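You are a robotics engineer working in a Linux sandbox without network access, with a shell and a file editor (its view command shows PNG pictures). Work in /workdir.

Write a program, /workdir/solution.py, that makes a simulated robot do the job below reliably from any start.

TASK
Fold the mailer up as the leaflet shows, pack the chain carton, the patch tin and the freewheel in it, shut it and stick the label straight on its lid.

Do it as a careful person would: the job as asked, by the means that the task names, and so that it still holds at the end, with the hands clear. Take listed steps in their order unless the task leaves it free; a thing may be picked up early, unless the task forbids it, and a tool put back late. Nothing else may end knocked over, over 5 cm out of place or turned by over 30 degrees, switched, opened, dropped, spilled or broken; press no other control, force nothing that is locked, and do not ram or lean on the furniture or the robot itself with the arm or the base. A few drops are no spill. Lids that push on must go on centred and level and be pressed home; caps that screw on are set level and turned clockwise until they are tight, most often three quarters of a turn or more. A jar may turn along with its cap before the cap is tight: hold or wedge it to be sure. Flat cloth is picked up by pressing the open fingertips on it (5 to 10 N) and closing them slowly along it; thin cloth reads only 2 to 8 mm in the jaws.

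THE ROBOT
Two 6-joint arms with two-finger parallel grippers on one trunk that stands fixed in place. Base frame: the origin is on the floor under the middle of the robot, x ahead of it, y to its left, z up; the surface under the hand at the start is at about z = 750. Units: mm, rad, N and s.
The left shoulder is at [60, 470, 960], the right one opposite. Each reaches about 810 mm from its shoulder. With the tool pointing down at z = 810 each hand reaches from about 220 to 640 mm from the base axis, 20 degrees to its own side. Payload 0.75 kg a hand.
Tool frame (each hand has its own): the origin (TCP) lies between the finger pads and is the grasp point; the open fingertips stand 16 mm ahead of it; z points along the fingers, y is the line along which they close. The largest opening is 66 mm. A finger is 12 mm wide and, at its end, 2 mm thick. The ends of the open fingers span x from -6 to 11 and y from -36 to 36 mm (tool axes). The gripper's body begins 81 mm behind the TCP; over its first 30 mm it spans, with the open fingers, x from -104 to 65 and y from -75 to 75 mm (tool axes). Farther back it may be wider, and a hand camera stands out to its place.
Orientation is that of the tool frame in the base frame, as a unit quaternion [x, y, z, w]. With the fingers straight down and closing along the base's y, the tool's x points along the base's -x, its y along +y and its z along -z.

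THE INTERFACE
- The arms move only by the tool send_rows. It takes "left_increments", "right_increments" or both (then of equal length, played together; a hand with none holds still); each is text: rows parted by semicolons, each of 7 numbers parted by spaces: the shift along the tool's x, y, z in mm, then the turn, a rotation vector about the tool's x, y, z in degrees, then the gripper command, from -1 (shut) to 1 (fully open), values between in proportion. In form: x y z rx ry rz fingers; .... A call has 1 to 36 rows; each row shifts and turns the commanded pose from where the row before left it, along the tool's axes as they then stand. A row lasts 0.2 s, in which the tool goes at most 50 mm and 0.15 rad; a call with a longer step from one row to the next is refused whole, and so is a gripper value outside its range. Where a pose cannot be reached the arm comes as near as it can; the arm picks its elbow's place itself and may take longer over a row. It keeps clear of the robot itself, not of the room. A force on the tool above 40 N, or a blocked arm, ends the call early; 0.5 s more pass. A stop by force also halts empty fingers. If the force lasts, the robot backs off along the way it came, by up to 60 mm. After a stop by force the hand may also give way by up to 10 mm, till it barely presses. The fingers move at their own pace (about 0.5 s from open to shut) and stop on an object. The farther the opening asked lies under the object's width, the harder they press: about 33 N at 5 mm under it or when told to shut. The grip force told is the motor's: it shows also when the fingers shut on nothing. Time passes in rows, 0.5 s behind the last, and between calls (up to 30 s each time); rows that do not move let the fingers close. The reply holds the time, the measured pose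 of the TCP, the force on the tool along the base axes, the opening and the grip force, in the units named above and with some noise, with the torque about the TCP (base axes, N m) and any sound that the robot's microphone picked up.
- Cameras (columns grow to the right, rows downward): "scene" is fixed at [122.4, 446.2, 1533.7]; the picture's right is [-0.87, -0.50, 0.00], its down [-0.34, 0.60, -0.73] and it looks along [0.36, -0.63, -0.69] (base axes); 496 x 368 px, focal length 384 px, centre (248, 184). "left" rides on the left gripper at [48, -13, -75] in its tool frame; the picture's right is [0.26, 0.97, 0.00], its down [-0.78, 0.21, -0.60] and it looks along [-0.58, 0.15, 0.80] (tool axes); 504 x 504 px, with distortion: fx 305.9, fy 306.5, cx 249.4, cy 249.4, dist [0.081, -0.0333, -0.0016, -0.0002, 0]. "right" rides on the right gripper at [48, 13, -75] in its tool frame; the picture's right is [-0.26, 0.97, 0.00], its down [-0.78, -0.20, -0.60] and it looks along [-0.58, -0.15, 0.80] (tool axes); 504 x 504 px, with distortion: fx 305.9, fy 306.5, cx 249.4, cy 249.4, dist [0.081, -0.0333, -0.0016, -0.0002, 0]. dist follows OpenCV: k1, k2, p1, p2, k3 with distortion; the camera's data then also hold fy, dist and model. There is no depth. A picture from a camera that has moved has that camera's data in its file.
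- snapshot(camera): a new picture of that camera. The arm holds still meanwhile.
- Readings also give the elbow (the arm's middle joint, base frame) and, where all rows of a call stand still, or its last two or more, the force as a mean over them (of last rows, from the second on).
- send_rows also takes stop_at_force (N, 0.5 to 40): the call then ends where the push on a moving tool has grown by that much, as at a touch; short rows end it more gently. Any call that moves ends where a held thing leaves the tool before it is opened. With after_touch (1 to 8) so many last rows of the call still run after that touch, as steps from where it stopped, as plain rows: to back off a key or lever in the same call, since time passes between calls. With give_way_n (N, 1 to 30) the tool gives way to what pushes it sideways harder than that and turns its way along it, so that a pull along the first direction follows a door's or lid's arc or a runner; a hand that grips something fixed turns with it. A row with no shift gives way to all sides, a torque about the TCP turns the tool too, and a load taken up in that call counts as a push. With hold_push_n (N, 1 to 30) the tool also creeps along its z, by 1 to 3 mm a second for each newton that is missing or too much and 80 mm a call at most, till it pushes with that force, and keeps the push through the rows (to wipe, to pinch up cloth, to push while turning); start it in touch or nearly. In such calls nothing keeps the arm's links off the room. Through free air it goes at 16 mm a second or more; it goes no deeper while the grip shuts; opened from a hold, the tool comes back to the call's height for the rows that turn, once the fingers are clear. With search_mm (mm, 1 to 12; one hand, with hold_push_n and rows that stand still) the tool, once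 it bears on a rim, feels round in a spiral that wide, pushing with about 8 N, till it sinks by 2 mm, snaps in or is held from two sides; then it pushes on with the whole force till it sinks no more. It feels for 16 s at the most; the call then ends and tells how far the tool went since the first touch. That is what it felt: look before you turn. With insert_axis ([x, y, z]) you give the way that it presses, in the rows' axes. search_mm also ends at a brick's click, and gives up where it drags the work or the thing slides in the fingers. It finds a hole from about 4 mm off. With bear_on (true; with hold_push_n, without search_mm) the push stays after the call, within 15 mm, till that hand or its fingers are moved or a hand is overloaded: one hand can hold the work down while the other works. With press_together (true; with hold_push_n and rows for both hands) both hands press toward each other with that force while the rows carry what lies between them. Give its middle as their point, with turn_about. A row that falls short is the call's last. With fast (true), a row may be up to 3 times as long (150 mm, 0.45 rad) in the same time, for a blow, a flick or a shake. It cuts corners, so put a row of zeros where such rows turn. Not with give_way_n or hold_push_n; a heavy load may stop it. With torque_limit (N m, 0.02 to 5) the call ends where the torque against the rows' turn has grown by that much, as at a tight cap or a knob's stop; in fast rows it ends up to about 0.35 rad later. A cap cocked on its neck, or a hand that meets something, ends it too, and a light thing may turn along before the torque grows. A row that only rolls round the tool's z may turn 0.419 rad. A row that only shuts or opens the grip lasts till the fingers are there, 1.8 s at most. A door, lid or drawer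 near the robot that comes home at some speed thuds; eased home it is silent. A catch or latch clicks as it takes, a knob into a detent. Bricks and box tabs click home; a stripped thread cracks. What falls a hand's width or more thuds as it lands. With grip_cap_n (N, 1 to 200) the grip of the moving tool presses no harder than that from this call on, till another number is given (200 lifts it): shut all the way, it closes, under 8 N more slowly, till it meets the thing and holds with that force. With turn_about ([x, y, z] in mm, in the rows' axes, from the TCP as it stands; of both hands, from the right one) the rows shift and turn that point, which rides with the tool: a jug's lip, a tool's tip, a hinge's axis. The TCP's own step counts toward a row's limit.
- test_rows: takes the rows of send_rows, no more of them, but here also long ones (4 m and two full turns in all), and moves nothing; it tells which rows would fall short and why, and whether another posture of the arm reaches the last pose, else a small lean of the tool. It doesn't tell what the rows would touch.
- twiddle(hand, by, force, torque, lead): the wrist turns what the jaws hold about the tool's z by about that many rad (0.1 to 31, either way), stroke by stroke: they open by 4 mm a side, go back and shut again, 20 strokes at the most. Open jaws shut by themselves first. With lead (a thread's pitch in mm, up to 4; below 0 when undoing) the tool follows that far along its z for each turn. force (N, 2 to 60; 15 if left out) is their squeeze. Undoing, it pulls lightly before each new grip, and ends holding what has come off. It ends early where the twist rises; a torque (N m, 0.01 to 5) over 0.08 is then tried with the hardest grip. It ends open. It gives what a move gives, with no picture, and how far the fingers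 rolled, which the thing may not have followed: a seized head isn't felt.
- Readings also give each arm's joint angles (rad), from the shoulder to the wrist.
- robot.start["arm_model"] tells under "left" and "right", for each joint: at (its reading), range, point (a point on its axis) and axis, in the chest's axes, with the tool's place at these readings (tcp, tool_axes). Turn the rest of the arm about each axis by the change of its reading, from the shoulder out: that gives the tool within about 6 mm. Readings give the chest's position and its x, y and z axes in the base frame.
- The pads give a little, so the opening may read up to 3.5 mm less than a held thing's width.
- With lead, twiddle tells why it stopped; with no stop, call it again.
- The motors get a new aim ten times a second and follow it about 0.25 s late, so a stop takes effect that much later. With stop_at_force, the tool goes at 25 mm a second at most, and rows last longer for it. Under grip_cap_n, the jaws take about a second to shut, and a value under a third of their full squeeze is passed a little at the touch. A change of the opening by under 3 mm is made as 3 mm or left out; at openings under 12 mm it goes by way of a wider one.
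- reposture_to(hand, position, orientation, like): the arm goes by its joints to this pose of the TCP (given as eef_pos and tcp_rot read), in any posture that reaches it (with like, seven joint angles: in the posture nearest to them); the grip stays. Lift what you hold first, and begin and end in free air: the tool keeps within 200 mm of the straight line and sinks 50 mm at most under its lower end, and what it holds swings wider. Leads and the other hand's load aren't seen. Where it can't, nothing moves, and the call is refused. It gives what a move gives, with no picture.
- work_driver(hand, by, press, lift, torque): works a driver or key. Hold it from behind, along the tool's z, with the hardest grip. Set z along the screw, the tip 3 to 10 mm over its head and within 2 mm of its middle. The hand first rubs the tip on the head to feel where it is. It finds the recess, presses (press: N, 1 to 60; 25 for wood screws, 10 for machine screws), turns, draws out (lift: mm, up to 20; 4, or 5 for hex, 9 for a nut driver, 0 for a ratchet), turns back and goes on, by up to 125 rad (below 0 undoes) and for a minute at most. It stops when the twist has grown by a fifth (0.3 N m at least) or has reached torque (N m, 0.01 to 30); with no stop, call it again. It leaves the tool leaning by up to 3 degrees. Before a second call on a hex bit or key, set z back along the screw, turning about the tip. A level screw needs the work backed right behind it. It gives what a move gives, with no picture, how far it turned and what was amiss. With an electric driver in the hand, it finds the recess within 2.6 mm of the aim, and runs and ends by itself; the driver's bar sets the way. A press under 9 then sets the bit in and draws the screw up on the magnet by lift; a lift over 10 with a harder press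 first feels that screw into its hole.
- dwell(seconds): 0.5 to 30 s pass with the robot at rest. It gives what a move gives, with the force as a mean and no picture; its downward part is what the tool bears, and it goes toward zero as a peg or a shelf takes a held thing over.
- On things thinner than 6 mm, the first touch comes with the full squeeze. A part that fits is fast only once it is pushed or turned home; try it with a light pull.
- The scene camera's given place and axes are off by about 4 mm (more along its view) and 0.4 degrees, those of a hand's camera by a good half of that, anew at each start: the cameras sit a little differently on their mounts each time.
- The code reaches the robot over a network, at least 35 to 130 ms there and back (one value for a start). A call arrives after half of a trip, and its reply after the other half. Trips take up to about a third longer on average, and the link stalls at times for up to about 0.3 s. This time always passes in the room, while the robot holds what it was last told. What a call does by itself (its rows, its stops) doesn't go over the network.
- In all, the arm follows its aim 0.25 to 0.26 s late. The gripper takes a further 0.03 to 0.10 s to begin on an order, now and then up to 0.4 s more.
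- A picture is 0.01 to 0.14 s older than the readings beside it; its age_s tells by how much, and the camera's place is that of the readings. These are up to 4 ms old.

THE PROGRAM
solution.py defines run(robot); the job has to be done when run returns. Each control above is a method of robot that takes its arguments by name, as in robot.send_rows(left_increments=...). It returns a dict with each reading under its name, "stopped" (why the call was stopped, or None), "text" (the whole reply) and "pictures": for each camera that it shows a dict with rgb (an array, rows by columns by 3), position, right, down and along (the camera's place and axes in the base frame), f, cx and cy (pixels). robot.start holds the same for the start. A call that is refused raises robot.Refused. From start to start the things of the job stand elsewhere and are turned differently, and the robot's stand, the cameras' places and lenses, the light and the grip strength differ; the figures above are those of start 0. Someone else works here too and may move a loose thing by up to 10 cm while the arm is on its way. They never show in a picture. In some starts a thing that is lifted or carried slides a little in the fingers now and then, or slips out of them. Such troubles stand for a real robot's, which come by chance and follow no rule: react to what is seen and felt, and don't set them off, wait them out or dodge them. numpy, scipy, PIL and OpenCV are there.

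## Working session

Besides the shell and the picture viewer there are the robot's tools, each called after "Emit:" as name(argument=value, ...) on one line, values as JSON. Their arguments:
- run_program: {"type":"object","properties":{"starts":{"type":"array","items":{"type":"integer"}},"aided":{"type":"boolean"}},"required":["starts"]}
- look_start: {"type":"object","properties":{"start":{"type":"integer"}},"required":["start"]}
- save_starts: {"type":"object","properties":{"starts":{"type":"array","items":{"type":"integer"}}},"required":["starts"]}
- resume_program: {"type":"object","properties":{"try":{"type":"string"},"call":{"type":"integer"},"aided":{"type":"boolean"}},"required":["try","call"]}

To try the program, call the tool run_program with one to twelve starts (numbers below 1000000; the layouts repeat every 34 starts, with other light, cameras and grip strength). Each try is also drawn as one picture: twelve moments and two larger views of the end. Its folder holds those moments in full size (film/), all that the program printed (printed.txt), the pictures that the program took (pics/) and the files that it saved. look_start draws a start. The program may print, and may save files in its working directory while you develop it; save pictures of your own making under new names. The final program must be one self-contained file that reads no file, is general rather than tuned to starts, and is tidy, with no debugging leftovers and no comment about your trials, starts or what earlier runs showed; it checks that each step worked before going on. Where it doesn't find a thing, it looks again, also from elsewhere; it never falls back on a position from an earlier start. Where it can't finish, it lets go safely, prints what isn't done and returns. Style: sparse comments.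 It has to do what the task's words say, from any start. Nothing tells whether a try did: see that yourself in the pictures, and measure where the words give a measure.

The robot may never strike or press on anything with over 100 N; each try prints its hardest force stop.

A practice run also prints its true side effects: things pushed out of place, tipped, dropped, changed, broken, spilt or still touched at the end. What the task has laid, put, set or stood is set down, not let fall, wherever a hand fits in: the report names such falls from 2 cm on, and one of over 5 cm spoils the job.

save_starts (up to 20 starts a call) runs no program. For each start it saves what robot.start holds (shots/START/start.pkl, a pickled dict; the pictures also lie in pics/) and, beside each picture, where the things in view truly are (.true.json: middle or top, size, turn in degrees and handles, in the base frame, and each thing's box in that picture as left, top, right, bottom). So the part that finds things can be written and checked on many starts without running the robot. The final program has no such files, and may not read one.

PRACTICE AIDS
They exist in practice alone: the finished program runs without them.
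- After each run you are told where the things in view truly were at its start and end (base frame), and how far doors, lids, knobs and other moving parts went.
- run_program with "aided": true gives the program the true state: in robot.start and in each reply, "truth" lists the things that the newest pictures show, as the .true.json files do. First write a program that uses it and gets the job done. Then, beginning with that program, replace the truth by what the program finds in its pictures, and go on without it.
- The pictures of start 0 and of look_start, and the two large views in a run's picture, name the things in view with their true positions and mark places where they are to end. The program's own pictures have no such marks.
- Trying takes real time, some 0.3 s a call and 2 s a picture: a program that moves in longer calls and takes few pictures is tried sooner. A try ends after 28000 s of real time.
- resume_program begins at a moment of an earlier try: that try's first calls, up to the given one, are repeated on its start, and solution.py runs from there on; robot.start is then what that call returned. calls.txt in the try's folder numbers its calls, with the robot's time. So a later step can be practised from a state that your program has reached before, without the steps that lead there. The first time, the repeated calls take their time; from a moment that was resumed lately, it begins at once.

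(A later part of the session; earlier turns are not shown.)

View /workdir/tmp/in179.png

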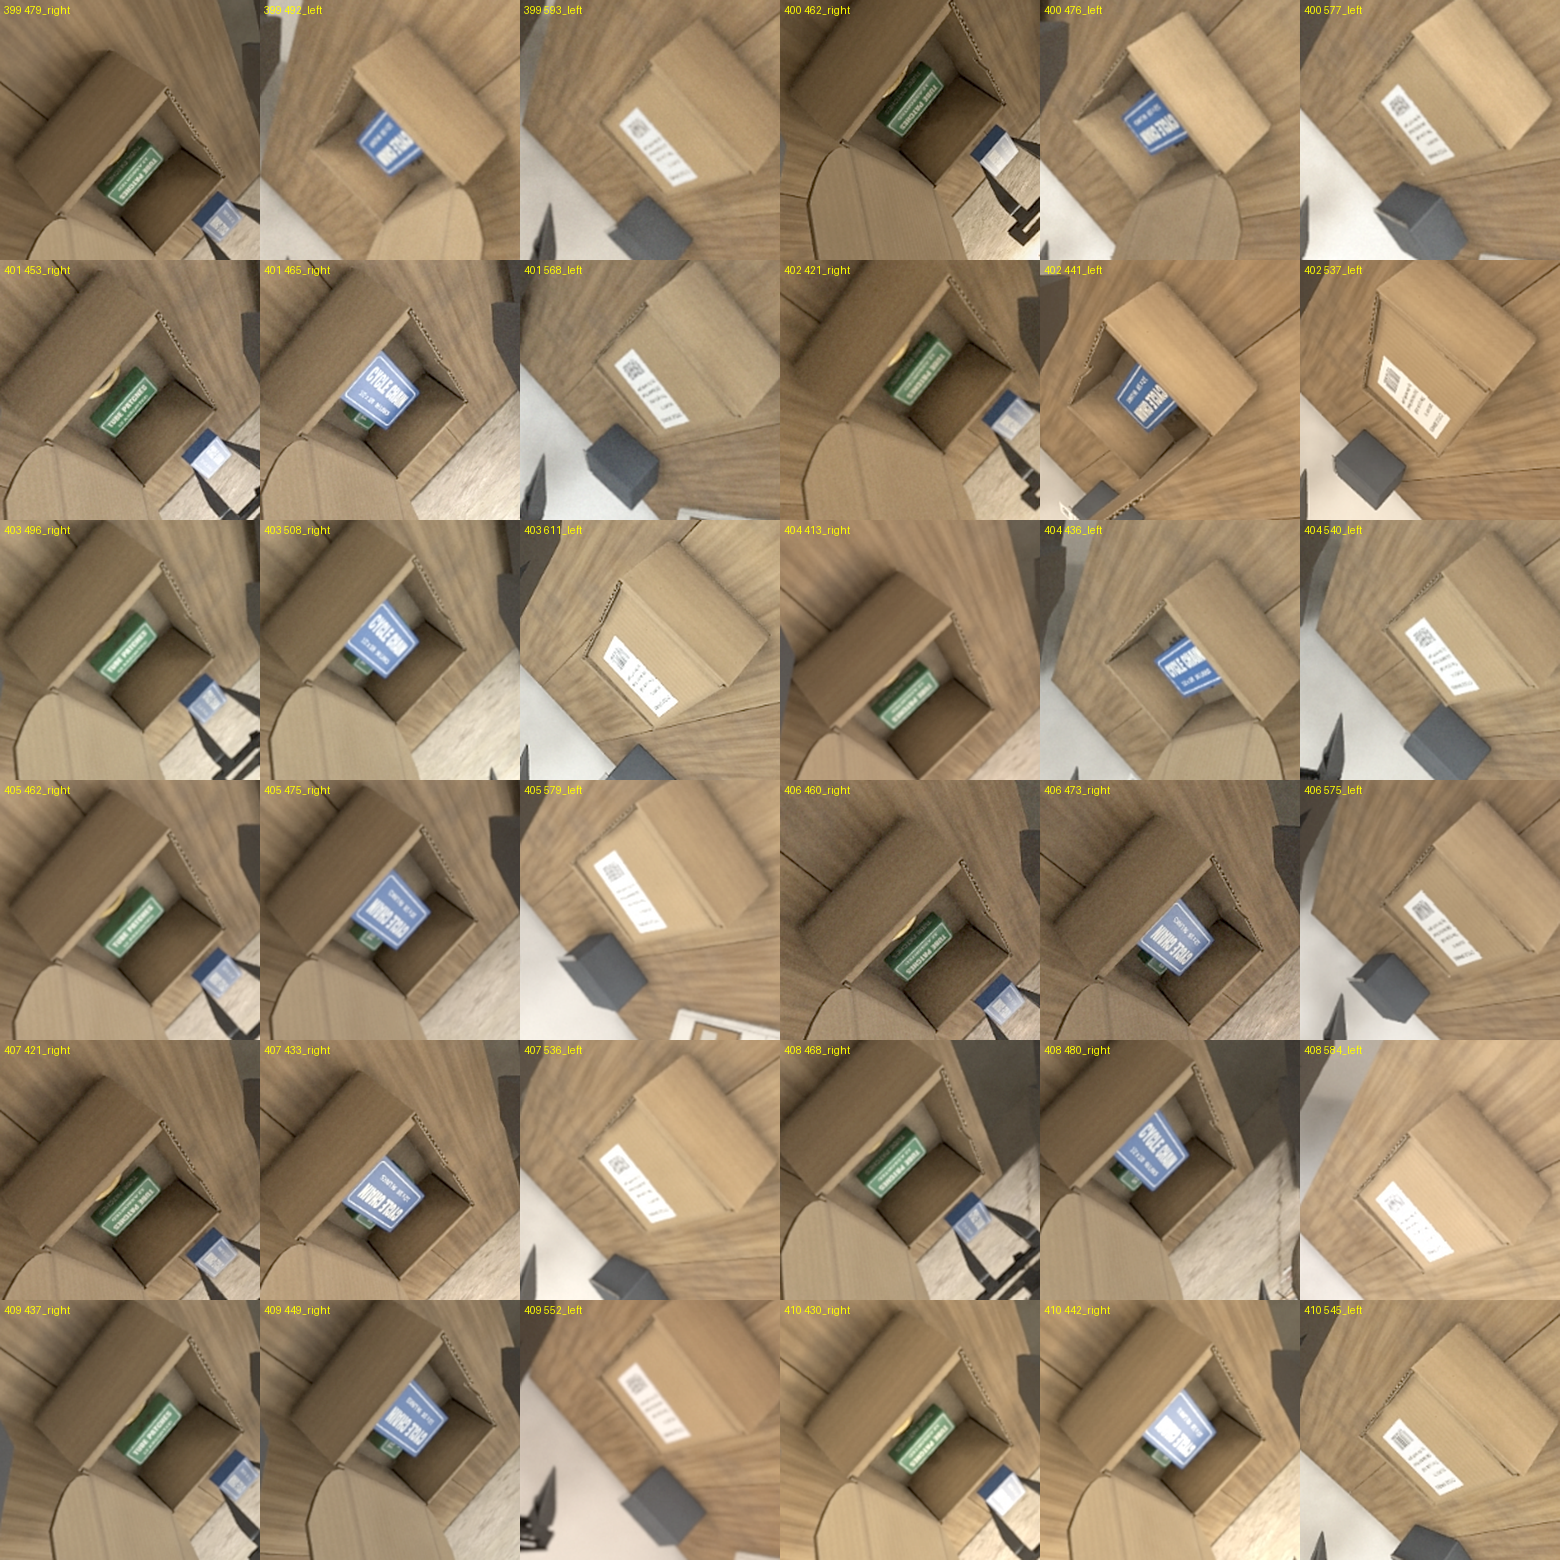

